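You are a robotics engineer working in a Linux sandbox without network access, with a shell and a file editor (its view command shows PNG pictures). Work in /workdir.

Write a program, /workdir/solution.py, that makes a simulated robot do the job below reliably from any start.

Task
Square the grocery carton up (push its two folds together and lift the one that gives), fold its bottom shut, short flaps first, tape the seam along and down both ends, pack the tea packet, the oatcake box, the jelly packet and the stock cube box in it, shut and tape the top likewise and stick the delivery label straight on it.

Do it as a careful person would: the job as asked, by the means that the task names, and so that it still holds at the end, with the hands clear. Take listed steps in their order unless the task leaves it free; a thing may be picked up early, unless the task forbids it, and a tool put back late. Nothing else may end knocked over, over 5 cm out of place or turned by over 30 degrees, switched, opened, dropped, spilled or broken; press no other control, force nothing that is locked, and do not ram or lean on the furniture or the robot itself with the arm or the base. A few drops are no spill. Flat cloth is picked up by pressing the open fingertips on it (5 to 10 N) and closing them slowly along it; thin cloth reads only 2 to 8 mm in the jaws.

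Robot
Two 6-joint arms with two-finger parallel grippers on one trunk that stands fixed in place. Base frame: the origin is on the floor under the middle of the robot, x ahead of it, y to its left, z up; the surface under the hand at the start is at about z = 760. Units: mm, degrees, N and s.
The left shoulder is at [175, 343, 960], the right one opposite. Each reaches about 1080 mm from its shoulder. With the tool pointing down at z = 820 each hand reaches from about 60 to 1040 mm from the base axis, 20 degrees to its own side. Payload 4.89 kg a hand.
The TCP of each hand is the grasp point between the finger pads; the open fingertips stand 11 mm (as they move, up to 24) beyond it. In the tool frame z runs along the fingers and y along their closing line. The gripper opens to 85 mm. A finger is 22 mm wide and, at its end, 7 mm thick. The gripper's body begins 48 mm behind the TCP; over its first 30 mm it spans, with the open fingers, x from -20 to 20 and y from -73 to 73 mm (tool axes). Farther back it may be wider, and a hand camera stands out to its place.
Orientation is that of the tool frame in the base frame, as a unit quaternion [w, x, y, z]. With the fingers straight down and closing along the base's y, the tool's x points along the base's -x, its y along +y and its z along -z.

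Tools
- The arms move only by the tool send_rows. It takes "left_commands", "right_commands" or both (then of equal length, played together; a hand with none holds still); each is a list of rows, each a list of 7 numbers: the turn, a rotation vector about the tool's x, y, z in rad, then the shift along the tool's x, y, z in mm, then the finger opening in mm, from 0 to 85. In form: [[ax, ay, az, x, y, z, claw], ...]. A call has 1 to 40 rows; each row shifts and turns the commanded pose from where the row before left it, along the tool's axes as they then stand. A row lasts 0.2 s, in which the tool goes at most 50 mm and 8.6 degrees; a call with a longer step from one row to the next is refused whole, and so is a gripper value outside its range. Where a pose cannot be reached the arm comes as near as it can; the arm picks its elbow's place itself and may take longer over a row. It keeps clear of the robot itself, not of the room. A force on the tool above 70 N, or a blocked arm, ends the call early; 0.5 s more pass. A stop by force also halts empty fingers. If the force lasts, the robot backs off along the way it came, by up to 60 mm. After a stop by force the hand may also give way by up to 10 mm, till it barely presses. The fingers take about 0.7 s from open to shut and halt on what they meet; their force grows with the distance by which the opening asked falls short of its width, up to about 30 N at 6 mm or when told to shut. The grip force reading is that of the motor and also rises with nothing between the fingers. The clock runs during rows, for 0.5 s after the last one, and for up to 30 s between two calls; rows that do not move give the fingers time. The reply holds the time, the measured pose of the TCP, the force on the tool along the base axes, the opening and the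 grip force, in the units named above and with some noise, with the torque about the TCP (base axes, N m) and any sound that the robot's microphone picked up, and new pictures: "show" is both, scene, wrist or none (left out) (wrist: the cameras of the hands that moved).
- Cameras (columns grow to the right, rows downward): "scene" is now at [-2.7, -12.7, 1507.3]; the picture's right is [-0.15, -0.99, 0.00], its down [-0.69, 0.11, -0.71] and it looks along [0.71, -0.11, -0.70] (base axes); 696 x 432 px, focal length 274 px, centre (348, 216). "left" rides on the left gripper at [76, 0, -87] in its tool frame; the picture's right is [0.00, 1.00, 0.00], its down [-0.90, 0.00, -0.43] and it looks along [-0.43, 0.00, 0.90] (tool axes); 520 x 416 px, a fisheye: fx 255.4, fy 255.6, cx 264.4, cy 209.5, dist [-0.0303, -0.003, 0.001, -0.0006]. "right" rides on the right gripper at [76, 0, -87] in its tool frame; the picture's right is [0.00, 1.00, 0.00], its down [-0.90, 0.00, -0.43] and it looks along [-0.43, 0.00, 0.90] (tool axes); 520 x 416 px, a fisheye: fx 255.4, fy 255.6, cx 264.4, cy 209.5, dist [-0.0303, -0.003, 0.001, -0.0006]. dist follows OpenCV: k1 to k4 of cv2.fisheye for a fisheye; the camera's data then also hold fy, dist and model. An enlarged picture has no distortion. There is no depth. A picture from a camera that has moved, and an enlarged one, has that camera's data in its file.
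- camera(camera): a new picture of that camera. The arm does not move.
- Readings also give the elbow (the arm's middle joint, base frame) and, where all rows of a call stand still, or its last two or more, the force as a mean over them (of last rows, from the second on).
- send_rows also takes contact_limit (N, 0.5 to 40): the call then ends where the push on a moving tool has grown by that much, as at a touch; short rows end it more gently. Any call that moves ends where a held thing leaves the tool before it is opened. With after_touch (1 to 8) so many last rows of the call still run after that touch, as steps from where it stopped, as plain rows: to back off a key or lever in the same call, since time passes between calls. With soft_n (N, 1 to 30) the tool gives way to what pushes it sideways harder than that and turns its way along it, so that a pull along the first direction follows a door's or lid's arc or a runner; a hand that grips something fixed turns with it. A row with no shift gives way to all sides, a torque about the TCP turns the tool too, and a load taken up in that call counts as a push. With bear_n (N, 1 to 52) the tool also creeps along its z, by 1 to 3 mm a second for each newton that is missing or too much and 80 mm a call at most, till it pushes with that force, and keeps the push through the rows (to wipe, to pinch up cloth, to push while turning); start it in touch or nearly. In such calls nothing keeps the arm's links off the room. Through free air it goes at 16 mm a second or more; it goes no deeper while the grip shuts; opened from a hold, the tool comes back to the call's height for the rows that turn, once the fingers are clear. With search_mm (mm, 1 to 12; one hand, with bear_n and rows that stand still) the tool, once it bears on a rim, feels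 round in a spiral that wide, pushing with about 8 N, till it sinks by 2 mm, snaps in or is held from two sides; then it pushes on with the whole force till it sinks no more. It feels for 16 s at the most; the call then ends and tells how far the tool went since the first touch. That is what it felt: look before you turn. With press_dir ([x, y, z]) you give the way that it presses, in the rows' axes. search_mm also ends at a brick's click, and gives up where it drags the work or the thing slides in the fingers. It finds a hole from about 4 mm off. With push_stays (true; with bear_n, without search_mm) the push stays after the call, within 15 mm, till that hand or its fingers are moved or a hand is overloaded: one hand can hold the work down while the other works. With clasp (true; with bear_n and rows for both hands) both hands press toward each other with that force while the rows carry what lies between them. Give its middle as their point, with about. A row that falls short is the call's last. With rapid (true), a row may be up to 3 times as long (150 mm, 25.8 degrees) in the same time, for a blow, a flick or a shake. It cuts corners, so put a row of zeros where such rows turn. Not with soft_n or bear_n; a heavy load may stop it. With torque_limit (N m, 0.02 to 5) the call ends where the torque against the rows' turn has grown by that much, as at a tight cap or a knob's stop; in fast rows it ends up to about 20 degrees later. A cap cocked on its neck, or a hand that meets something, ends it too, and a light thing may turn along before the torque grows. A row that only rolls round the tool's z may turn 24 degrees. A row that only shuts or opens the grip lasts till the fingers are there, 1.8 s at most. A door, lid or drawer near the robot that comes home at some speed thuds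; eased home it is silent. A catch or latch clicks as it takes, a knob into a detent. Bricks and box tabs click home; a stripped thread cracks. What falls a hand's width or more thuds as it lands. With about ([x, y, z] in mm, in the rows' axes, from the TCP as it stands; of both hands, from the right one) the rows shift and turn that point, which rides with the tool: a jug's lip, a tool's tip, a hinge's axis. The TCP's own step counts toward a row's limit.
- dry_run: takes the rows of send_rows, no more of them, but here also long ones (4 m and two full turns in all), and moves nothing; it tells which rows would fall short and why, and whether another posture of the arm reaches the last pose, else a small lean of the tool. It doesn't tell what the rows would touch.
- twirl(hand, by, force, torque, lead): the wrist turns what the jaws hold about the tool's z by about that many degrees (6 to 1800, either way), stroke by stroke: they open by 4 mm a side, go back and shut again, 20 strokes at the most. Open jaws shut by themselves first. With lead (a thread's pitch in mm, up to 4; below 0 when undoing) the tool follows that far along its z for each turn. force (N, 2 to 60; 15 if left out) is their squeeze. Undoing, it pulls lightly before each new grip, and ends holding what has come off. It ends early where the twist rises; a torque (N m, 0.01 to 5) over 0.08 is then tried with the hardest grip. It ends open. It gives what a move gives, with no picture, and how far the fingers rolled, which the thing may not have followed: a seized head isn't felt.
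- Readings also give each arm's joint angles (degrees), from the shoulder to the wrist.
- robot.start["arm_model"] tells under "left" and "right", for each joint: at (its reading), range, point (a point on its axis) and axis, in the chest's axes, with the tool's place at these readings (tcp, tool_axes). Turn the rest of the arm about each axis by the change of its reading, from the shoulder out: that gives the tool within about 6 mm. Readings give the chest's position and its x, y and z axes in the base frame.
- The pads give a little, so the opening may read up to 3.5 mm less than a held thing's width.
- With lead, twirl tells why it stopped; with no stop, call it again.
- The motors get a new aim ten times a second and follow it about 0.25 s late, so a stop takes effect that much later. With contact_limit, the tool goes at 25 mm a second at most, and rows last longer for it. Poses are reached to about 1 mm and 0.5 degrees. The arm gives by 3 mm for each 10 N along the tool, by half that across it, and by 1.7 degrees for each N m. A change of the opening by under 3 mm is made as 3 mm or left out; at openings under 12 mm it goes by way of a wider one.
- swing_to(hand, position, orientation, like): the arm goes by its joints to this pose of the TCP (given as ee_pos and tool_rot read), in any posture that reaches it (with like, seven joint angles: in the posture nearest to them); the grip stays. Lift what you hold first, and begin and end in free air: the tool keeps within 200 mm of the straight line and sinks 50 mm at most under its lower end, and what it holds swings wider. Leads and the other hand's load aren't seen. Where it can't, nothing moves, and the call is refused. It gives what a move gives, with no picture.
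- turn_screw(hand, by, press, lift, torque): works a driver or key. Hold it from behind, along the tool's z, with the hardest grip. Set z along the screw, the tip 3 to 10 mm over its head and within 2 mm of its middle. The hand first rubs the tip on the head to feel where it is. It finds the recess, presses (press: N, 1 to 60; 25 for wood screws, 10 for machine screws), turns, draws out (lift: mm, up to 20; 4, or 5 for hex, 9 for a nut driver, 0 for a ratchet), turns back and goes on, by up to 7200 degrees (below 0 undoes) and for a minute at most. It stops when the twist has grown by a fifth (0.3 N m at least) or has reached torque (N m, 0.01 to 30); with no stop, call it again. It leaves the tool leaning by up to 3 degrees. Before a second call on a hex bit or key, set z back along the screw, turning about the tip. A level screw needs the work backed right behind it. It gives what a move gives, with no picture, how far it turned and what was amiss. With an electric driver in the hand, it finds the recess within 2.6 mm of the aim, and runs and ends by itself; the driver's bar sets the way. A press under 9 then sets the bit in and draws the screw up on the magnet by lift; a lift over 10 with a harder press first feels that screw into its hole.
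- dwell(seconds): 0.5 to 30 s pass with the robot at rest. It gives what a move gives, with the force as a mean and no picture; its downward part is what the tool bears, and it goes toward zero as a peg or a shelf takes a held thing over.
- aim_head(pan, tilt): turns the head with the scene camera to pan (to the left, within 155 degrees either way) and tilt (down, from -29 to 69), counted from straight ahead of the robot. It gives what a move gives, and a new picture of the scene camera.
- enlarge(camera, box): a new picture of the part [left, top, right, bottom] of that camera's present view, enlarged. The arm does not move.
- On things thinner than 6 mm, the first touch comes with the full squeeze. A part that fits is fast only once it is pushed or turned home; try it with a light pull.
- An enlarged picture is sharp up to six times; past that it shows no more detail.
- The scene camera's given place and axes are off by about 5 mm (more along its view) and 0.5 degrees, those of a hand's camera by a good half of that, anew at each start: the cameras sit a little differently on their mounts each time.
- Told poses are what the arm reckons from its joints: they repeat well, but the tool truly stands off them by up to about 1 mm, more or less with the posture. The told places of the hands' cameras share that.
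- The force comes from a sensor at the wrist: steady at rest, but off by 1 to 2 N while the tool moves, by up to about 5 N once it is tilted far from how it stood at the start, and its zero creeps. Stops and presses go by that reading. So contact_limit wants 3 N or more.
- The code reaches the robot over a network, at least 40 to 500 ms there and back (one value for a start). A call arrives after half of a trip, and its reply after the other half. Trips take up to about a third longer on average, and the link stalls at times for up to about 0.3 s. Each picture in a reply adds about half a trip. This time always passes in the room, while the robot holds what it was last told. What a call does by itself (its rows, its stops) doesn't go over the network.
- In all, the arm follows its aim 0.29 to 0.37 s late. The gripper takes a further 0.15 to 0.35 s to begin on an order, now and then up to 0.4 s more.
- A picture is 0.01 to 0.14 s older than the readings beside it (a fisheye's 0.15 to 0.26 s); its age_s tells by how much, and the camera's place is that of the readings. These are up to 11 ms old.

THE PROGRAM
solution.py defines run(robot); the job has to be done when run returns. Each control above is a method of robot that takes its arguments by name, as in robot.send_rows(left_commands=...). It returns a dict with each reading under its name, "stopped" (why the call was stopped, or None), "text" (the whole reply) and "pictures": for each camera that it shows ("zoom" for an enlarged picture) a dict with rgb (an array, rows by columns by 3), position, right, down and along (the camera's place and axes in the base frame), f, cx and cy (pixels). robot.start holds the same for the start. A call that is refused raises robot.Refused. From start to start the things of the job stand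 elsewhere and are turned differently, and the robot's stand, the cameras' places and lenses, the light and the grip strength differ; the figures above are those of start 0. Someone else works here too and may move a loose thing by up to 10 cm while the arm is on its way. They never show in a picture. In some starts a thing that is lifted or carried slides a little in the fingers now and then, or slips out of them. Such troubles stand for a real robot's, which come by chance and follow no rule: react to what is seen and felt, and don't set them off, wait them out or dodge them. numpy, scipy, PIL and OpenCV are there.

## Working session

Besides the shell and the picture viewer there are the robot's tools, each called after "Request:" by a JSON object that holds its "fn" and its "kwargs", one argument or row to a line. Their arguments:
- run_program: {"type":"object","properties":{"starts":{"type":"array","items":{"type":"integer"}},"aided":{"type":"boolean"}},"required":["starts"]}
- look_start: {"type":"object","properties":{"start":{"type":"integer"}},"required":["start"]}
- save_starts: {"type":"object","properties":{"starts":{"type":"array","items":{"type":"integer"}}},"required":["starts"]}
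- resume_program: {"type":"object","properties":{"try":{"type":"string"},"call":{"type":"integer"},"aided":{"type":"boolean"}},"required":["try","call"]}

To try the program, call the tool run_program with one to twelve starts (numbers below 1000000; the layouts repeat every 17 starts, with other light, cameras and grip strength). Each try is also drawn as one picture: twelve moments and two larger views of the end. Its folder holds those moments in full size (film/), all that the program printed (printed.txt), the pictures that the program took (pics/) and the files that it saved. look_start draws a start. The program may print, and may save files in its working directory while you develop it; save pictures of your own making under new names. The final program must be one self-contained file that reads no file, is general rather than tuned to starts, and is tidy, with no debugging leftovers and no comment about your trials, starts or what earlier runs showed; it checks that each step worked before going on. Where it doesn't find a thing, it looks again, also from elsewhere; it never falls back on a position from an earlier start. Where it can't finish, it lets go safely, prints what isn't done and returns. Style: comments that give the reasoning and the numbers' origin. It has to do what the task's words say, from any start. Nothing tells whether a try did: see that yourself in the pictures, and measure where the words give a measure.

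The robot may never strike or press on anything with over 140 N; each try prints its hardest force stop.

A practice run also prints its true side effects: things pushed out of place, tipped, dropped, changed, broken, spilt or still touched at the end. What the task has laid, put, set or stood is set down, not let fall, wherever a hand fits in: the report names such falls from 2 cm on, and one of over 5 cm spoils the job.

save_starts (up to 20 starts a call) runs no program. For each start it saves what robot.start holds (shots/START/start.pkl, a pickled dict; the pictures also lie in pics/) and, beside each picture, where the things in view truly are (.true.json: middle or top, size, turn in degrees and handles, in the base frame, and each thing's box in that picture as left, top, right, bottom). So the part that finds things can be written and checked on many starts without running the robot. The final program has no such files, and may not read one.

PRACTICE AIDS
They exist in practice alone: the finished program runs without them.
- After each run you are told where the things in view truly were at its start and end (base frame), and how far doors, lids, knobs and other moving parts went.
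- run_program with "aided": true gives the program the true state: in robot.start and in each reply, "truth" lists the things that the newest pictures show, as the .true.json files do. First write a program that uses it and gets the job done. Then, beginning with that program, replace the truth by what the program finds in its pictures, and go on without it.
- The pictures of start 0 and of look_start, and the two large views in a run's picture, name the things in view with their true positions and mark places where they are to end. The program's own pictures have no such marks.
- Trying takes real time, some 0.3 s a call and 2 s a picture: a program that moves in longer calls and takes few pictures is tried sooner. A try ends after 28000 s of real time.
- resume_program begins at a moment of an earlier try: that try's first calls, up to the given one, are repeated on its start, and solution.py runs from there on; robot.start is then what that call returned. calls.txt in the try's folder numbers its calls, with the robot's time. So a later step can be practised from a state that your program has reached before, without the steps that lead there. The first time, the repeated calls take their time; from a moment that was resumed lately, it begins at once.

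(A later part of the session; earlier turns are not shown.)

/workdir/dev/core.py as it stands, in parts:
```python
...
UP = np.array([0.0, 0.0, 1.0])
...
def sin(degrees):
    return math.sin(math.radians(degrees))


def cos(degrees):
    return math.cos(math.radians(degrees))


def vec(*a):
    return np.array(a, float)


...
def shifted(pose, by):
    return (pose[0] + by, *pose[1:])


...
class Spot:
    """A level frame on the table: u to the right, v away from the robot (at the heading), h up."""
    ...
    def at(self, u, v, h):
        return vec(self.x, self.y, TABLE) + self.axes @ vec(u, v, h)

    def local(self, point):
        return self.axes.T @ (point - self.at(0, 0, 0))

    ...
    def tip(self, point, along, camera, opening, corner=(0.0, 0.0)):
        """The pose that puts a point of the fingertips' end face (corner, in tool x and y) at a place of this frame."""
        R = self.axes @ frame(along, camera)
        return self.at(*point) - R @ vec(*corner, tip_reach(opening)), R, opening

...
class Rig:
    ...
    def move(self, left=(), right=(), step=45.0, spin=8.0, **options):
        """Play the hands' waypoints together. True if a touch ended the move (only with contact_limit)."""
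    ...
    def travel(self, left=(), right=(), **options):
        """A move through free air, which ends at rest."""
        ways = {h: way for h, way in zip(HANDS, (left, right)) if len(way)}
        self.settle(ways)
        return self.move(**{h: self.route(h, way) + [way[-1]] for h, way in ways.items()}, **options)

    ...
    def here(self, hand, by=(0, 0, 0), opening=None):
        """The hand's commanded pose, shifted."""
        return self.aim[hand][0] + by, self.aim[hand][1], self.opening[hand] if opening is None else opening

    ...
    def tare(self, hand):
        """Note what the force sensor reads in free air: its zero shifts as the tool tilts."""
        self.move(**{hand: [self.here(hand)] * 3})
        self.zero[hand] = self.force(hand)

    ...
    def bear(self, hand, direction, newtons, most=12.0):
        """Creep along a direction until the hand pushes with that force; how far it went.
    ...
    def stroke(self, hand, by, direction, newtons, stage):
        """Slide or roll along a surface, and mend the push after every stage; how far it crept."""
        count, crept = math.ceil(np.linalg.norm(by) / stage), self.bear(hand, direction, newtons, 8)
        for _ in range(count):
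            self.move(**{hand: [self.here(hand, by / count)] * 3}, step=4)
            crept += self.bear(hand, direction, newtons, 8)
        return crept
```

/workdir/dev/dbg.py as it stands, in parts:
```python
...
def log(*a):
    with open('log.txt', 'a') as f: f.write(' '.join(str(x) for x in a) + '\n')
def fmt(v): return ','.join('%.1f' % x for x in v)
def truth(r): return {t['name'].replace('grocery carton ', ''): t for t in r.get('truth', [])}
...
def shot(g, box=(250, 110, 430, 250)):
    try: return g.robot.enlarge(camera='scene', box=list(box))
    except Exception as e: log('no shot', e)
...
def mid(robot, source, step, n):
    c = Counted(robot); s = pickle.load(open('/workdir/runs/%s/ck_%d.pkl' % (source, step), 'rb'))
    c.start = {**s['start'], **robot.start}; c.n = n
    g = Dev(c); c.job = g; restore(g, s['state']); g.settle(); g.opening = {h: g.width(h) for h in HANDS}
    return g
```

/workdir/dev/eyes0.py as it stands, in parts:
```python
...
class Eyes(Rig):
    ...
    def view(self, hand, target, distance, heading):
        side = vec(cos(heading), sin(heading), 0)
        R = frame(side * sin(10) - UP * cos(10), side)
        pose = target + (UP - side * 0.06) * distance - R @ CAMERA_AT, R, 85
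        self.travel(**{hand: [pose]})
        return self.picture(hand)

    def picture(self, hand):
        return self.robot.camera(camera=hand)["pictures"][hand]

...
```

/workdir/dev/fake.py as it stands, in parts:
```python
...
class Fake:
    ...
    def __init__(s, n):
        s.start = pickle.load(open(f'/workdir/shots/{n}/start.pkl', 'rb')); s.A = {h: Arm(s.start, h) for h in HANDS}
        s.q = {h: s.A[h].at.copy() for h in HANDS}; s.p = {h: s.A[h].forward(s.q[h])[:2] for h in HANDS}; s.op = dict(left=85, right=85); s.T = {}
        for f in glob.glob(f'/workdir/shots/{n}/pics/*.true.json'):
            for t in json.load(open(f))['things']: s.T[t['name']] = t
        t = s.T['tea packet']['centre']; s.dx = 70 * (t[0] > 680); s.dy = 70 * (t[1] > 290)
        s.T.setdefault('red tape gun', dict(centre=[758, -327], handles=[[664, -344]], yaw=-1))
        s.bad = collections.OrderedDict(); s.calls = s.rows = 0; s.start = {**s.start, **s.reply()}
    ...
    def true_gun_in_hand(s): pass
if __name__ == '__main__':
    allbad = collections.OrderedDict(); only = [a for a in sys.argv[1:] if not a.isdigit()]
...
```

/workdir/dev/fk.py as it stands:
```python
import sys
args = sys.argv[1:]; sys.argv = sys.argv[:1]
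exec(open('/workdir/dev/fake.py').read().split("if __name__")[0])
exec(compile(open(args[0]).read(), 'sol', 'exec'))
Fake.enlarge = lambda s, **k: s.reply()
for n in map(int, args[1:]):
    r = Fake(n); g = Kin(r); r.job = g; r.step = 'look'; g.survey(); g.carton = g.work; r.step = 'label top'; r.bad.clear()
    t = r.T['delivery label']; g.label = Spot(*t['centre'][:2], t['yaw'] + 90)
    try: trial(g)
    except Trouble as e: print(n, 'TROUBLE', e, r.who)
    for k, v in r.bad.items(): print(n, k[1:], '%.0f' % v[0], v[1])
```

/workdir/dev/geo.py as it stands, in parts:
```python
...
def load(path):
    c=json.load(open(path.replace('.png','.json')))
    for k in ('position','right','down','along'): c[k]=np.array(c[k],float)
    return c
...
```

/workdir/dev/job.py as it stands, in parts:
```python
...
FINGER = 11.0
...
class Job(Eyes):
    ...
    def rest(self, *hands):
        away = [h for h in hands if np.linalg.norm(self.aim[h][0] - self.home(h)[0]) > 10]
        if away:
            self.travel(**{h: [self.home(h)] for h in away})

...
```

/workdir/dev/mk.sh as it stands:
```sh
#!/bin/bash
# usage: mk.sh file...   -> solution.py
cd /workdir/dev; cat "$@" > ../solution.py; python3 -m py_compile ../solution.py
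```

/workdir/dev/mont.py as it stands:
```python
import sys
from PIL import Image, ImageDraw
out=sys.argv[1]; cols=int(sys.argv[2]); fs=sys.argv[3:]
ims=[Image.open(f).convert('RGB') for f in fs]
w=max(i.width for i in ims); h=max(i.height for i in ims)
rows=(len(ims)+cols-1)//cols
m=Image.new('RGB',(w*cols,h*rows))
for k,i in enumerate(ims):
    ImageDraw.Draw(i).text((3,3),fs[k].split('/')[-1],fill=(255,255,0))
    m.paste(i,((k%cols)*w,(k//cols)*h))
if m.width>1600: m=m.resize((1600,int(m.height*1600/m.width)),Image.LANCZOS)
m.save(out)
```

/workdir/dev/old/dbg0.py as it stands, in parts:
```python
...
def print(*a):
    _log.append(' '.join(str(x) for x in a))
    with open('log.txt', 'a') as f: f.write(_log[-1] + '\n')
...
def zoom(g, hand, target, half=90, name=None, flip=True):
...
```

View /tmp/m.png

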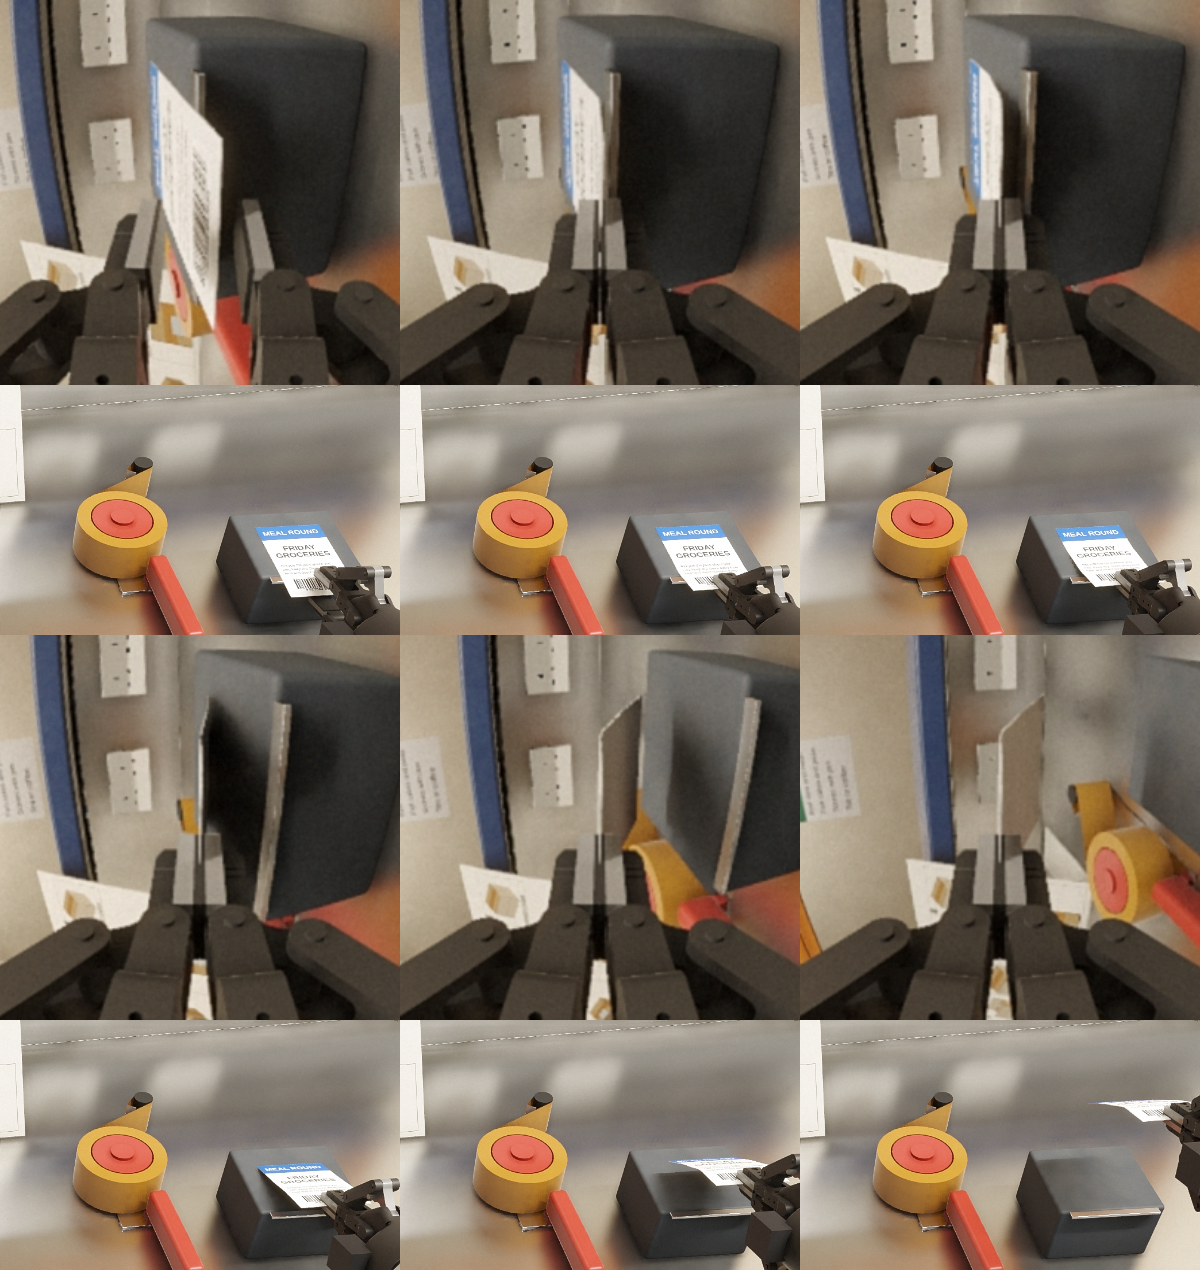

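```bash
cd /workdir/dev; cat > x2.py <<'E'


def trial(g):
    c = g.carton = g.carton if hasattr(g, 'label') else Spot(702.5, -51, 27)
    top = 105.5
    def look():
        r = shot(g, (255, 140, 385, 235))
        if 'truth' in r:
            t = truth(r).get('delivery label'); log('   LABEL', t and (fmt(c.local(np.array(t['centre']))), t['yaw'], t['tilt'], t['foot_top_z']))
    def hold(u, h, p, op=0): return c.tip((u, -46, top + h), (-sin(p), 0, -cos(p)), (0, 1, 0), op)
    def press(u, h, op=44): return c.tip((u, -46, top + h), (sin(20), 0, -cos(20)), (-1, 0, 0), op, (FINGER, 0))
    g.opening['right'] = 0.0
    g.travel(right=[shifted(g.here("right"), UP * 60), hold(60, 170, 70), hold(32, 75, 70)], step=30); look()
    for u, h, p in ((32, 56, 70), (34, 45, 68), (36, 35, 65), (37, 25, 61), (37, 16, 57)):
        g.move(right=[hold(u, h, p)] * 3, step=3); look()
    g.travel(left=[press(-40, 150), press(-35, 12)])
    g.tare("left"); g.bear("left", -UP, 8, 22); look()
    g.move(right=[hold(37, 20, 57, 14)] * 5); look()
    for u in (47, 57, 70, 90):
        g.move(right=[hold(u, 20 + (u - 37) * 0.3, 57, 14)] * 3, step=3); look()
    g.move(right=[hold(150, 120, 57, 14)] * 3); look()


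def run(robot):
    trial(mid(robot, '040_start0', 15, 391))
E
python3 fk.py x2.py 0 1 4 8 11 14;  ./mk.sh core.py eyes0.py job.py dbg.py x2.py
```

```text
(no output)
```

Request:
{"fn": "resume_program", "kwargs": {
  "try": "042_start0",
  "call": 391,
  "aided": true
}}

```text
start 0: the program ran to its end; ended at 1094 s after 33 calls; force stops 0; side effects: gb label is still touched; picture: runs/043_start0/film.png
truly, at the start (base frame, mm): tea packet middle [640.0, 247.0, 784.0], turned -88.0 degrees; grocery carton inside top [706.0, 19.0, 848.0], turned -96.0 degrees; oatcake box middle [719.0, 247.0, 784.0], turned -92.0 degrees; jelly packet middle [798.0, 246.0, 778.0], turned -89.0 degrees; stock cube box middle [877.0, 245.0, 777.0], turned -93.0 degrees; delivery label middle [674.0, -557.0, 835.0], turned -94.0 degrees; grocery carton right bottom flap middle [641.0, -180.0, 765.0], turned to -0.0 degrees (shut 90.0, open 0.0); grocery carton back bottom flap middle [640.0, -145.0, 772.0], turned to 0.0 degrees (shut 90.0, open 0.0); grocery carton back wall middle [734.0, -154.0, 772.0], turned to 178.0 degrees (shut 90.0, open 0.0); red tape gun middle [758.0, -397.0, 789.0], turned -1.0 degrees; grocery carton back top flap middle [827.0, -163.0, 772.0], turned to 0.0 degrees (shut 90.0, open 0.0); label feeder middle [700.0, -559.0, 797.0], turned -94.0 degrees; grocery carton front bottom flap middle [657.0, 24.0, 762.0], turned to 0.0 degrees (shut 90.0, open 0.0); grocery carton left bottom flap middle [664.0, 59.0, 769.0], turned to 0.0 degrees (shut 90.0, open 0.0); grocery carton left wall middle [754.0, 50.0, 769.0], turned to 2.0 degrees (shut 90.0, open 0.0)
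truly, at the end (base frame, mm): grocery carton middle [779.0, -10.0, 812.0], turned -63.0 degrees; delivery label middle [664.0, -73.0, 868.0], turned 26.0 degrees; grocery carton back top flap middle [664.0, -72.0, 865.0], turned to 88.1 degrees (shut 90.0, open 0.0); grocery carton left top flap middle [667.0, 19.0, 859.0], turned to 89.6 degrees (shut 90.0, open 0.0); grocery carton back wall middle [626.0, -92.0, 812.0], turned to 91.1 degrees (shut 90.0, open 0.0); grocery carton front top flap middle [740.0, -30.0, 864.0], turned to 88.2 degrees (shut 90.0, open 0.0); grocery carton right top flap middle [738.0, -121.0, 859.0], turned to 89.6 degrees (shut 90.0, open 0.0); grocery carton left wall middle [647.0, 58.0, 812.0], turned to 88.9 degrees (shut 90.0, open 0.0); grocery carton right wall middle [758.0, -159.0, 812.0], turned to 88.9 degrees (shut 90.0, open 0.0); red tape gun middle [763.0, -397.0, 789.0], turned -1.0 degrees; grocery box leaflet middle [1011.0, -90.0, 893.0], turned -91.0 degrees; grocery tray middle [751.0, 249.0, 766.0], turned -91.0 degrees; label feeder middle [700.0, -559.0, 797.0], turned -94.0 degrees
truly, parts that move: grocery carton right bottom flap turns from 90 (shut) to 0 (open) degrees: -0 at the start, -0 to -0 on the way, -0 at the end; grocery carton back bottom flap turns from 90 (shut) to 0 (open) degrees: 0 at the start, 0 to 0 on the way, 0 at the end; grocery carton back wall turns from 90 (shut) to 0 (open) degrees: 178 at the start, 91.1 to 178 on the way, 91.1 at the end; grocery carton back top flap turns from 90 (shut) to 0 (open) degrees: 0 at the start, 0 to 88.1 on the way, 88.1 at the end; grocery carton front bottom flap turns from 90 (shut) to 0 (open) degrees: 0 at the start, 0 to 0 on the way, 0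 at the end; grocery carton left bottom flap turns from 90 (shut) to 0 (open) degrees: 0 at the start, 0 to 0 on the way, 0 at the end; grocery carton left wall turns from 90 (shut) to 0 (open) degrees: 2 at the start, 2 to 88.9 on the way, 88.9 at the end; grocery carton right top flap turns from 90 (shut) to 0 (open) degrees: 89.6 at the start, 89.6 to 89.6 on the way, 89.6 at the end
```

```bash
cd /workdir/runs/043_start0; cut -c1-150 log.txt | grep -v "camera\|enlarge"; python3 - <<'E'
import cv2,glob,numpy as np,pickle
Z=sorted(glob.glob('pics/*zoom.png')); z=[cv2.resize(cv2.imread(f),(320,234)) for f in Z]
while len(z)%4: z.append(z[0]*0)
cv2.imwrite('/tmp/m.png',np.vstack([np.hstack(z[i:i+4]) for i in range(0,len(z),4)]))
E
```

```text
392 t1058 trial:888 |r 690,-186,1045 F0.2,0.5,1.1 w0
393 t1060 trial:888 |r 687,-121,949 F-0.3,0.7,0.5 w0
   LABEL ('1.7,-45.2,158.0', 26.0, 34, [889.0, 948.0])
395 t1062 trial:890 |r 687,-122,930 F0.1,0.7,0.5 w0
   LABEL ('1.7,-45.2,139.0', 26.0, 35, [869.0, 929.0])
397 t1064 trial:890 |r 688,-122,920 F0.0,0.8,0.8 w0
   LABEL ('1.2,-43.8,132.0', 26.0, 29, [866.0, 918.0])
399 t1066 trial:890 |r 689,-124,912 e1.7,-0.3,0.9 F0.0,0.5,0.8 w0
   LABEL ('0.3,-43.4,128.0', 26.0, 23, [866.0, 910.0])
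401 t1068 trial:890 |r 689,-124,903 F0.2,0.5,1.2 w0
   LABEL ('-0.1,-44.3,123.0', 26.0, 17, [866.0, 900.0])
403 t1070 trial:890 |r 688,-124,895 F0.2,0.1,0.8 w0
   LABEL ('-0.6,-45.2,119.0', 26.0, 7, [866.0, 893.0])
405 t1074 trial:891 |l 648,-44,902 F1.1,-0.3,1.9 w44
406 t1075 tare:271<trial:892 |l 648,-44,902 F0.9,-0.1,1.6 w44
407 t1076 bear:291<trial:892 |l 647,-44,899 F0.6,0.1,2.0 w44
408 t1078 bear:291<trial:892 |l 647,-44,896 F0.9,0.1,1.6 w44
409 t1079 bear:291<trial:892 |l 647,-43,893 F1.2,0.2,1.7 w44
410 t1081 bear:291<trial:892 |l 647,-44,892 e0.5,-0.2,1.9 F0.4,0.3,4.4 w44
411 t1082 bear:291<trial:892 |l 648,-43,891 e0.9,-0.1,4.0 F1.4,0.1,9.1 w44
   LABEL ('-0.6,-45.2,119.0', 26.0, 7, [866.0, 893.0])
413 t1084 trial:893 |l 648,-43,891 e0.9,-0.1,4.0 F1.2,-0.1,8.9 w44 |r 689,-124,899 F0.3,0.4,0.7 w14
   LABEL ('0.8,-44.7,118.0', 26.0, 12, [865.0, 890.0])
415 t1086 trial:895 |l 648,-43,891 e0.9,-0.1,4.0 F1.4,0.3,8.8 w44 |r 693,-133,902 F-0.1,0.7,0.9 w14
   LABEL ('0.8,-44.7,116.0', 26.0, 10, [865.0, 887.0])
417 t1088 trial:895 |l 648,-43,891 e0.8,-0.0,3.9 F1.0,0.3,9.0 w44 |r 697,-141,905 F-0.2,1.0,0.6 w14
   LABEL ('2.1,-44.3,108.0', 26.0, 5, [865.0, 871.0])
419 t1090 trial:895 |l 648,-43,891 e0.8,-0.0,3.9 F0.8,0.3,8.7 w44 |r 704,-153,909 F-0.1,0.7,0.4 w14
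   LABEL ('2.1,-44.3,108.0', 26.0, 5, [865.0, 871.0])
421 t1092 trial:895 |l 648,-43,891 e0.8,-0.0,3.9 F0.8,0.0,8.8 w44 |r 712,-170,915 F0.2,0.6,0.3 w14
   LABEL ('2.1,-44.3,108.0', 26.0, 5, [865.0, 871.0])
423 t1094 trial:896 |l 648,-43,891 e1.0,0.1,3.9 F1.3,0.1,7.8 w44 |r 739,-224,999 F0.4,0.5,0.9 w14
   LABEL ('2.1,-44.3,108.0', 26.0, 5, [865.0, 871.0])
```

View /tmp/m.png

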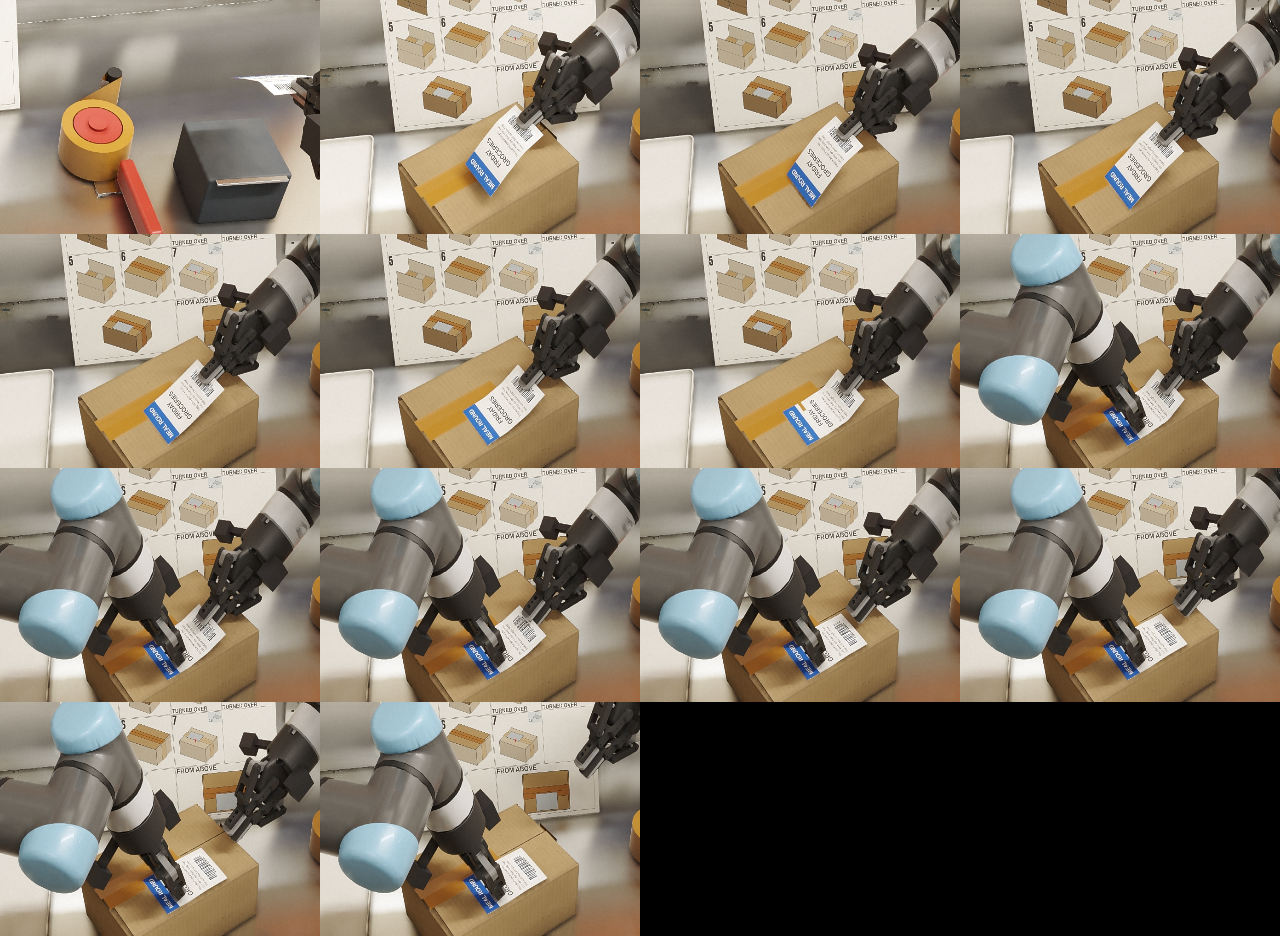

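```bash
cd /workdir/dev; cat > x2.py <<'E'


def trial(g):
    c = g.carton = g.carton if hasattr(g, 'label') else Spot(702.5, -51, 27)
    top = 105.5
    def look():
        r = shot(g, (275, 165, 365, 225))
        if 'truth' in r:
            t = truth(r).get('delivery label'); log('   LABEL', t and (fmt(c.local(np.array(t['centre']))), t['yaw'], t['tilt'], t['foot_top_z']))
    def press(u, h, op=44): return c.tip((u, -46, top + h), (sin(20), 0, -cos(20)), (-1, 0, 0), op, (FINGER, 0))
    g.opening['left'] = 44.0; g.zero['left'] = vec(0.9, -0.1, 1.6)
    g.rest("right")
    g.stroke("left", c.U * 91, -UP, 8, 32); look()
    g.move(left=[g.here("left", UP * 15)] * 3, step=5); look()
    g.move(left=[press(-25, 12)] * 2); g.bear("left", -UP, 8, 22)
    g.stroke("left", -c.U * 28, -UP, 8, 32); look()
    g.move(left=[g.here("left", UP * 15), g.here("left", UP * 100)], step=10); g.rest("left"); look()
    g.view("left", c.at(0, 0, 104), 200, c.heading)
    g.travel(left=[c.tip((-190, -46, top + 20), (sin(60), 0, -cos(60)), UP, 85)]); g.picture("left")
    g.robot.enlarge(camera="left", box=[180, 150, 350, 290])


def run(robot):
    trial(mid(robot, '040_start0', 15, 424))
E
./mk.sh core.py eyes0.py job.py dbg.py x2.py
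```

```text
(no output)
```

Request:
{"fn": "resume_program", "kwargs": {
  "try": "043_start0",
  "call": 424,
  "aided": true
}}

```text
start 0: the program ran to its end; ended at 1145 s after 26 calls; force stops 0; side effects: none; picture: runs/044_start0/film.png
truly, at the start (base frame, mm): tea packet middle [640.0, 247.0, 784.0], turned -88.0 degrees; grocery carton inside top [706.0, 19.0, 848.0], turned -96.0 degrees; oatcake box middle [719.0, 247.0, 784.0], turned -92.0 degrees; jelly packet middle [798.0, 246.0, 778.0], turned -89.0 degrees; stock cube box middle [877.0, 245.0, 777.0], turned -93.0 degrees; delivery label middle [674.0, -557.0, 835.0], turned -94.0 degrees; grocery carton right bottom flap middle [641.0, -180.0, 765.0], turned to -0.0 degrees (shut 90.0, open 0.0); grocery carton back bottom flap middle [640.0, -145.0, 772.0], turned to 0.0 degrees (shut 90.0, open 0.0); grocery carton back wall middle [734.0, -154.0, 772.0], turned to 178.0 degrees (shut 90.0, open 0.0); red tape gun middle [758.0, -397.0, 789.0], turned -1.0 degrees; grocery carton back top flap middle [827.0, -163.0, 772.0], turned to 0.0 degrees (shut 90.0, open 0.0); label feeder middle [700.0, -559.0, 797.0], turned -94.0 degrees; grocery carton front bottom flap middle [657.0, 24.0, 762.0], turned to 0.0 degrees (shut 90.0, open 0.0); grocery carton left bottom flap middle [664.0, 59.0, 769.0], turned to 0.0 degrees (shut 90.0, open 0.0); grocery carton left wall middle [754.0, 50.0, 769.0], turned to 2.0 degrees (shut 90.0, open 0.0)
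truly, at the end (base frame, mm): grocery carton middle [790.0, -36.0, 812.0], turned -60.0 degrees; delivery label middle [678.0, -104.0, 867.0], turned 29.0 degrees; grocery carton left wall middle [655.0, 26.0, 812.0], turned to 88.9 degrees (shut 90.0, open 0.0); grocery carton left top flap middle [677.0, -11.0, 859.0], turned to 89.6 degrees (shut 90.0, open 0.0); grocery carton left bottom flap middle [677.0, -11.0, 765.0], turned to 89.7 degrees (shut 90.0, open 0.0); grocery carton back top flap middle [678.0, -103.0, 864.0], turned to 88.2 degrees (shut 90.0, open 0.0); grocery carton front top flap middle [753.0, -57.0, 864.0], turned to 88.1 degrees (shut 90.0, open 0.0); grocery carton back wall middle [641.0, -124.0, 812.0], turned to 91.1 degrees (shut 90.0, open 0.0); grocery tray middle [751.0, 249.0, 766.0], turned -91.0 degrees; grocery carton right top flap middle [754.0, -149.0, 859.0], turned to 89.7 degrees (shut 90.0, open 0.0); grocery carton right wall middle [776.0, -186.0, 812.0], turned to 88.9 degrees (shut 90.0, open 0.0); label feeder middle [700.0, -559.0, 797.0], turned -94.0 degrees; red tape gun middle [763.0, -397.0, 789.0], turned -1.0 degrees
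truly, parts that move: grocery carton right bottom flap turns from 90 (shut) to 0 (open) degrees: -0 at the start, -0 to -0 on the way, -0 at the end; grocery carton back bottom flap turns from 90 (shut) to 0 (open) degrees: 0 at the start, 0 to 0 on the way, 0 at the end; grocery carton back wall turns from 90 (shut) to 0 (open) degrees: 178 at the start, 91.1 to 178 on the way, 91.1 at the end; grocery carton back top flap turns from 90 (shut) to 0 (open) degrees: 0 at the start, 0 to 88.2 on the way, 88.2 at the end; grocery carton front bottom flap turns from 90 (shut) to 0 (open) degrees: 0 at the start, 0 to 0 on the way, 0 at the end; grocery carton left bottom flap turns from 90 (shut) to 0 (open) degrees: 0 at the start, 0 to 89.7 on the way, 89.7 at the end; grocery carton left wall turns from 90 (shut) to 0 (open) degrees: 2 at the start, 2 to 88.9 on the way, 88.9 at the end; grocery carton right wall turns from 90 (shut) to 0 (open) degrees: 88.9 at the start, 88.9 to 88.9 on the way, 88.9 at the end
```

```bash
cd /workdir/runs/044_start0; cut -c1-150 log.txt | grep -v "camera\|enlarge"; python3 ../../dev/mont.py /tmp/m.png 2 $(ls pics/*.png | tail -4)
```

```text
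425 t1099 rest:383<trial:887 |l 648,-43,891 F0.6,0.4,7.7 w44 |r 560,-400,1099 F0.7,0.0,0.0 w85
426 t1101 bear:291<stroke:296 |l 648,-43,891 F1.9,-0.6,8.9 w44
427 t1104 stroke:298<trial:888 |l 662,-70,890 F0.5,0.2,7.3 w45
428 t1106 bear:291<stroke:299 |l 662,-70,890 F1.1,-0.3,9.9 w45
429 t1108 stroke:298<trial:888 |l 676,-97,890 F-1.2,3.6,8.9 w45
430 t1111 stroke:298<trial:888 |l 689,-124,890 F-1.7,3.1,9.4 w45
   LABEL ('45.1,-43.7,107.0', 29.0, 2, [865.0, 868.0])
432 t1113 trial:889 |l 689,-125,901 e-0.0,-0.5,-3.0 F1.2,0.2,1.2 w44
   LABEL ('45.1,-43.7,107.0', 29.0, 2, [865.0, 868.0])
434 t1114 trial:890 |l 651,-53,898 e-0.3,-0.9,-3.4 F1.1,-0.1,0.9 w44
435 t1115 bear:291<trial:890 |l 651,-53,896 e-0.2,-0.9,-3.2 F1.0,0.0,1.5 w44
436 t1117 bear:291<trial:890 |l 651,-53,892 e-0.5,-1.1,-3.4 F1.1,0.3,1.2 w44
437 t1118 bear:291<trial:890 |l 651,-53,891 e-0.7,-0.8,-1.7 F0.6,-0.6,3.9 w44
438 t1120 bear:291<trial:890 |l 651,-53,890 F0.8,0.1,8.2 w44
439 t1121 bear:291<trial:890 |l 652,-53,890 F1.2,0.3,8.9 w44
440 t1124 stroke:298<trial:891 |l 640,-29,890 e0.8,-2.1,0.9 F2.6,-3.8,8.6 w44
441 t1125 bear:291<stroke:299 |l 640,-29,890 e0.7,-1.6,1.2 F3.4,-4.7,9.5 w44
   LABEL ('36.1,-45.9,107.0', 29.0, 2, [865.0, 868.0])
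443 t1128 trial:892 |l 639,-28,986 e-0.1,-0.6,-2.3 F0.9,-0.4,1.5 w44
444 t1131 rest:383<trial:892 |l 561,401,1099 F0.1,-0.6,0.2 w85
   LABEL ('36.1,-45.9,107.0', 29.0, 2, [865.0, 868.0])
446 t1136 view:315<trial:893 |l 640,-83,963 e1.0,0.3,-1.7 F0.7,-0.5,0.5 w85
448 t1144 trial:894 |l 570,106,891 F1.0,-0.9,4.1 w85
```

View /tmp/m.png

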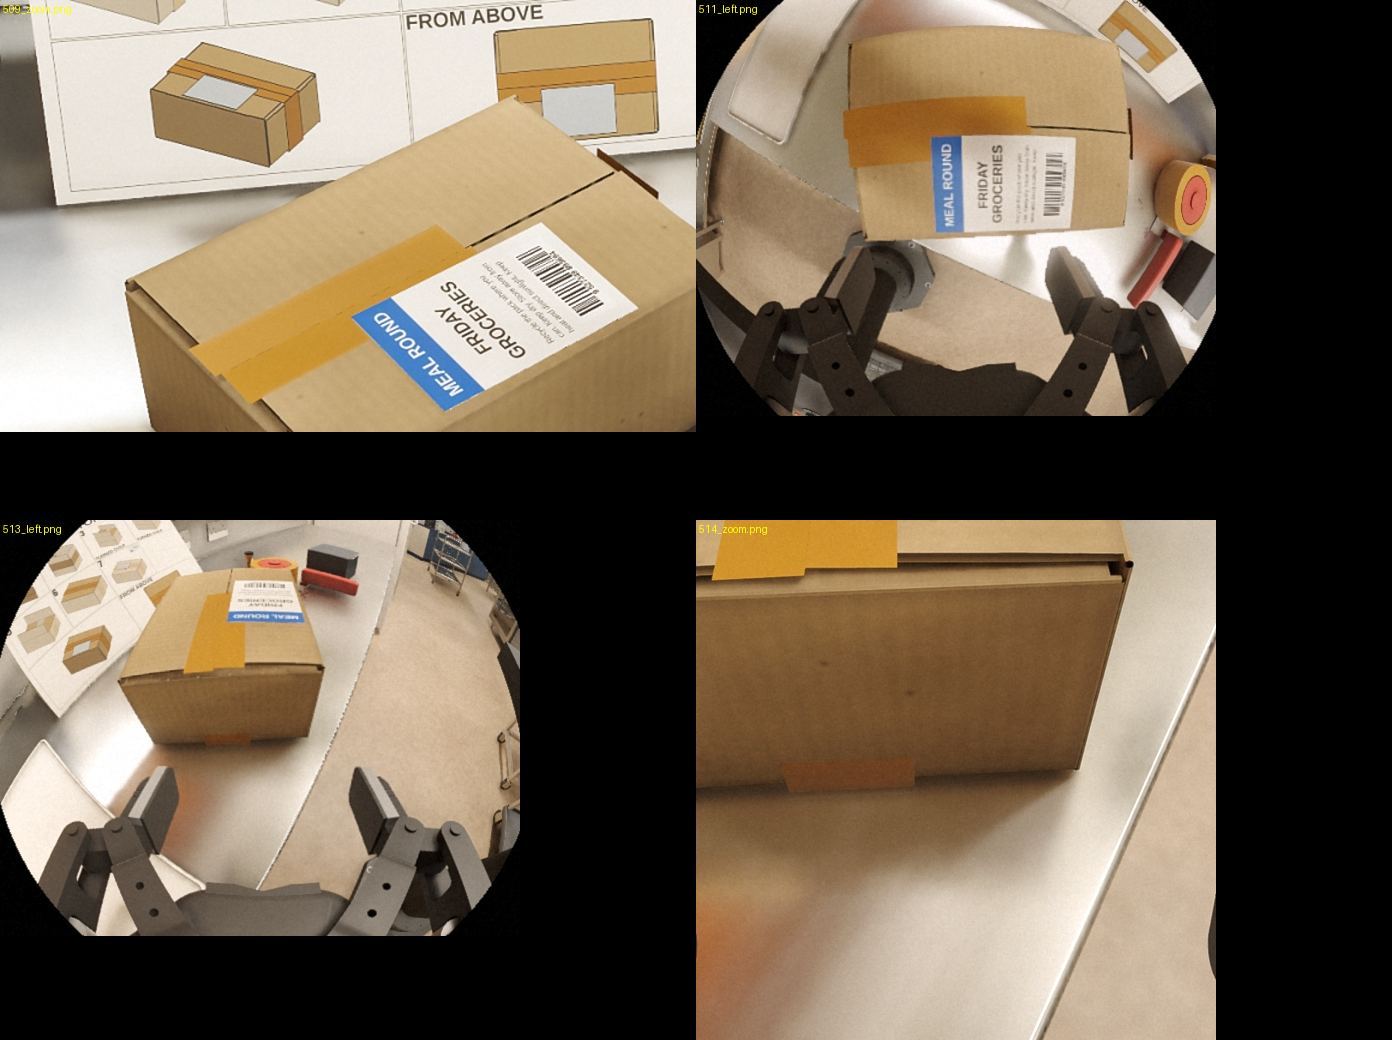

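```bash
cd /workdir
python3 - <<'E'
import pickle,glob,cv2,numpy as np,collections
rows=[]
for f in sorted(glob.glob('/workdir/runs/03[3-9]*/pic_*.pkl')+glob.glob('/workdir/runs/040*/pic_*.pkl')):
    d=pickle.load(open(f,'rb'))
    if 'shot' in d['who'] or 'ends' in d['who'] or 'trial' in d['who']: continue
    print(f[14:],d['who'],np.round(d['pic']['position']))
E
```

```text
033_start0/pic_003.pkl view:282<find_goods:288 [ 701.  287. 1149.]
033_start0/pic_006.pkl view:282<find_flat:294 [ 732.  -50. 1116.]
033_start0/pic_015.pkl view:282<find_flat:294 [ 722.  -92. 1117.]
033_start0/pic_030.pkl view:282<find_lying:298 [ 719. -156. 1138.]
033_start0/pic_043.pkl view:282<find_lying:298 [ 726.  -98. 1208.]
033_start0/pic_057.pkl view:282<find_box:303 [ 661.  -32. 1223.]
033_start0/pic_069.pkl view:282<find_box:303 [ 685.  -44. 1222.]
034_start0/pic_069.pkl view:282<find_box:303 [ 687.  -44. 1223.]
034_start0/pic_087.pkl view:282<find_box:303 [ 686.  -43. 1165.]
034_start0/pic_090.pkl view:282<find_gun:306 [ 725. -385. 1090.]
034_start0/pic_097.pkl measure_gun:309<tape:634 [ 747. -299.  960.]
034_start0/pic_119.pkl measure_gun:309<return_gun:611 [ 800. -416. 1181.]
034_start0/pic_127.pkl view:282<find_box:303 [ 639.  -80. 1146.]
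035_start0/pic_069.pkl view:282<find_box:303 [ 687.  -44. 1223.]
035_start0/pic_115.pkl view:282<find_box:303 [ 686.  -43. 1166.]
035_start0/pic_118.pkl view:282<find_gun:306 [ 725. -384. 1089.]
035_start0/pic_126.pkl measure_gun:309<tape:651 [ 732. -282.  961.]
035_start0/pic_170.pkl measure_gun:309<return_gun:628 [ 800. -416. 1181.]
036_start0/pic_069.pkl view:300<find_box:321 [ 687.  -44. 1223.]
036_start0/pic_094.pkl view:300<find_box:321 [ 686.  -43. 1165.]
036_start0/pic_097.pkl view:300<find_gun:324 [ 725. -385. 1090.]
036_start0/pic_104.pkl measure_gun:327<tape:669 [ 733. -284.  961.]
036_start0/pic_142.pkl measure_gun:327<return_gun:646 [ 800. -415. 1182.]
036_start0/pic_158.pkl view:300<find_box:321 [ 690.  -44. 1147.]
037_start0/pic_129.pkl  [ 518.   87. 1034.]
037_start0/pic_148.pkl  [504. 112. 943.]
037_start0/pic_150.pkl  [470. 168. 943.]
037_start0/pic_152.pkl  [443. 216. 943.]
038_start0/pic_094.pkl view:300<find_box:321 [ 687.  -44. 1164.]
038_start0/pic_097.pkl view:300<find_gun:324 [ 724. -384. 1089.]
038_start0/pic_104.pkl measure_gun:327<tape:670 [ 732. -326.  982.]
038_start0/pic_143.pkl measure_gun:327<return_gun:647 [ 758. -416. 1204.]
038_start0/pic_159.pkl view:300<find_box:321 [ 690.  -44. 1146.]
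038_start0/pic_187.pkl view:300<find_box:321 [ 661.  -33. 1137.]
038_start0/pic_190.pkl view:300<find_good:309 [ 629.  251. 1000.]
038_start0/pic_203.pkl view:300<find_box:321 [ 662.  -31. 1139.]
038_start0/pic_206.pkl view:300<find_good:309 [ 709.  253. 1000.]
038_start0/pic_218.pkl view:300<find_box:321 [ 662.  -32. 1140.]
039_start0/pic_218.pkl view:300<find_box:321 [ 660.  -31. 1139.]
039_start0/pic_221.pkl view:300<find_good:309 [ 786.  250. 1000.]
039_start0/pic_234.pkl view:300<find_box:321 [ 662.  -32. 1139.]
039_start0/pic_237.pkl view:300<find_good:309 [866. 250. 999.]
039_start0/pic_249.pkl view:300<find_box:321 [ 660.  -34. 1137.]
039_start0/pic_261.pkl view:300<find_box:321 [ 689.  -42. 1140.]
040_start0/pic_286.pkl view:316<find_box:337 [ 685.  -43. 1082.]
040_start0/pic_289.pkl view:316<find_gun:340 [ 725. -384. 1089.]
040_start0/pic_296.pkl measure_gun:343<tape:686 [ 719. -328.  898.]
040_start0/pic_358.pkl measure_gun:343<return_gun:663 [ 749. -415. 1204.]
```

```bash
cd /workdir; cat > dev/pk.py <<'E'
import pickle,glob,cv2,numpy as np,sys
def load(s):
    r,n=s.split(':'); return pickle.load(open(glob.glob(f'/workdir/runs/{int(r):03d}_*/pic_{int(n):03d}.pkl')[0],'rb'))
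def sheet(ims,cols,out='/tmp/m.png'):
    h=max(i.shape[0] for i in ims); w=max(i.shape[1] for i in ims)
    ims=[cv2.copyMakeBorder(i,0,h-i.shape[0],0,w-i.shape[1],0) for i in ims]
    while len(ims)%cols: ims.append(ims[0]*0)
    cv2.imwrite(out,np.vstack([np.hstack(ims[i:i+cols]) for i in range(0,len(ims),cols)])[...,::-1])
if __name__=='__main__':
    ims=[]
    for s in sys.argv[2:]:
        im=load(s)['pic']['rgb'].copy(); cv2.putText(im,s,(2,14),0,0.5,(255,255,0)); ims.append(im)
    sheet(ims,int(sys.argv[1]))
E
python3 dev/pk.py 3 33:3 33:6 33:30 33:43 33:57 38:94 38:97 38:104 38:190
```

```text
(no output)
```

View /tmp/m.png

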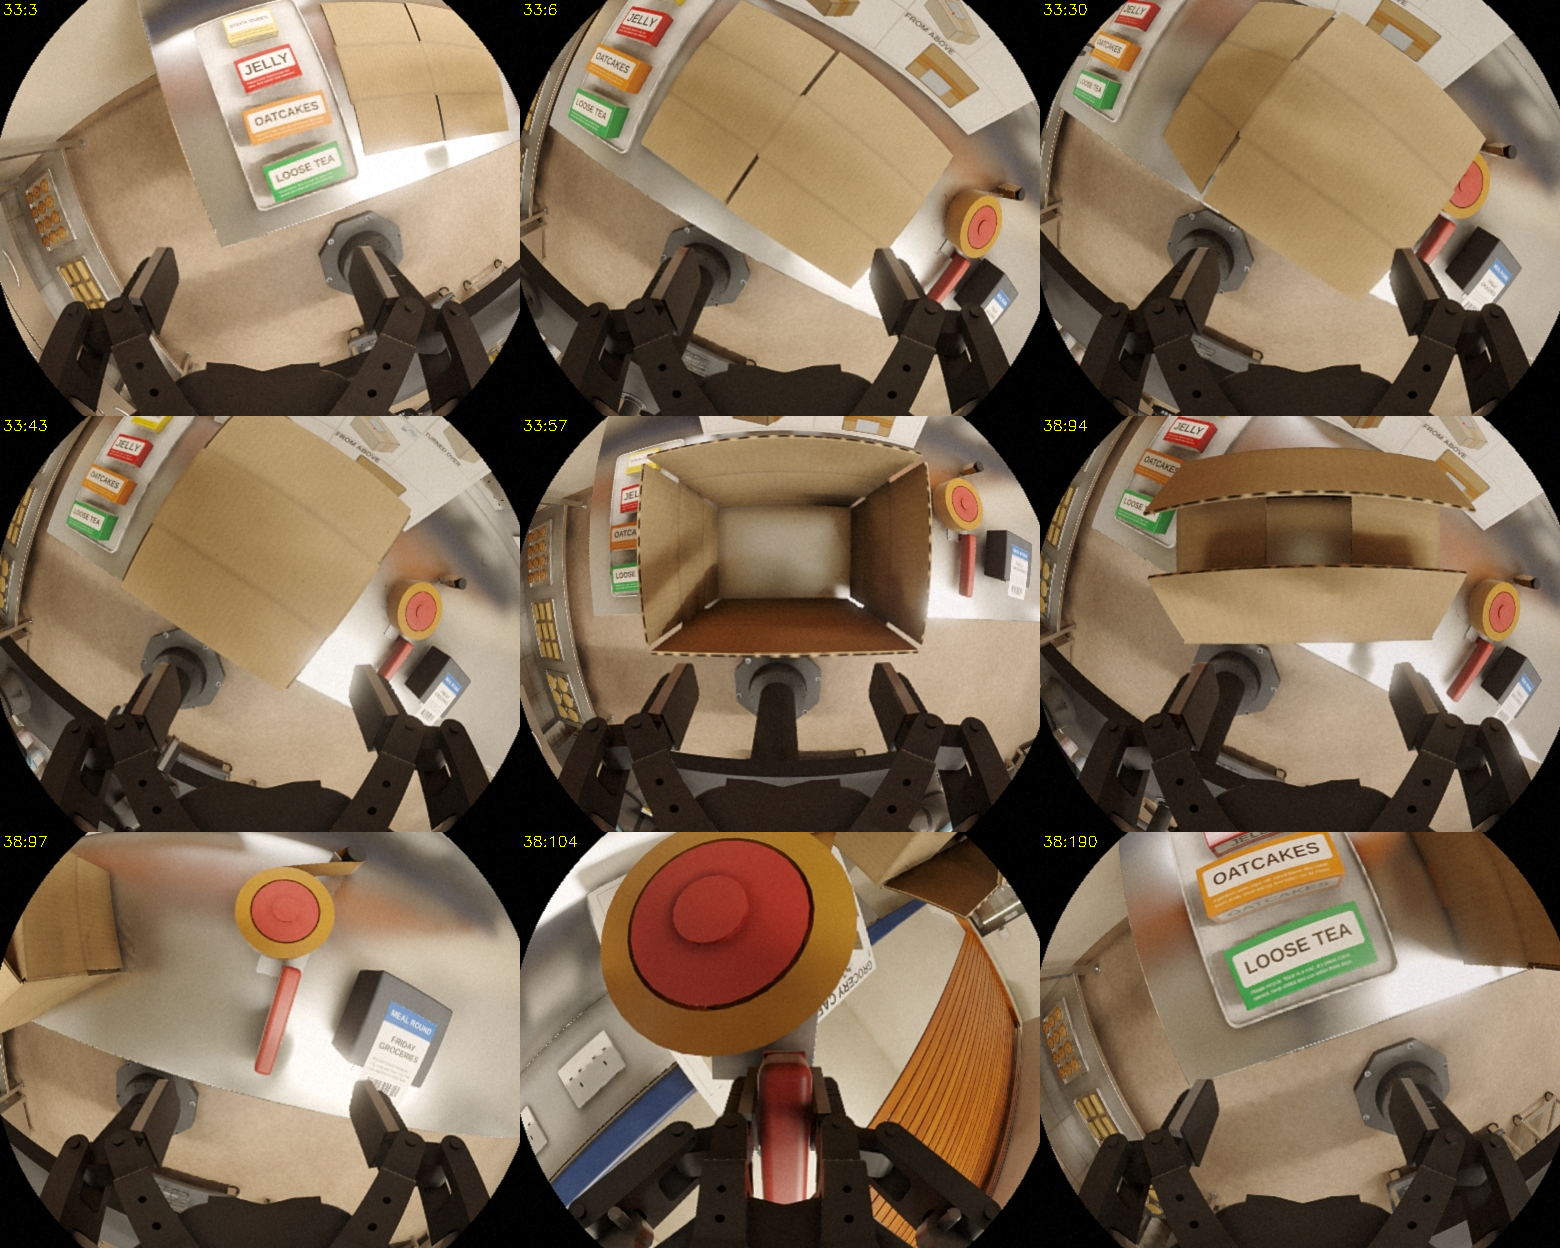

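```bash
cd /workdir; python3 - <<'E'
import pickle,cv2,sys
sys.path.insert(0,'dev'); from pk import *
ims=[]
for n in range(17):
    S=pickle.load(open(f'shots/{n}/start.pkl','rb')); im=cv2.resize(S['pictures']['right']['rgb'][:300],(364,210),interpolation=cv2.INTER_AREA); cv2.putText(im,str(n),(2,14),0,0.5,(255,255,0)); ims.append(im)
for n in (1,4,8):
    S=pickle.load(open(f'shots/{n}/start.pkl','rb')); im=cv2.resize(S['pictures']['left']['rgb'][:300],(364,210),interpolation=cv2.INTER_AREA); cv2.putText(im,'L%d'%n,(2,14),0,0.5,(255,255,0)); ims.append(im)
sheet(ims,4)
E
```

```text
(no output)
```

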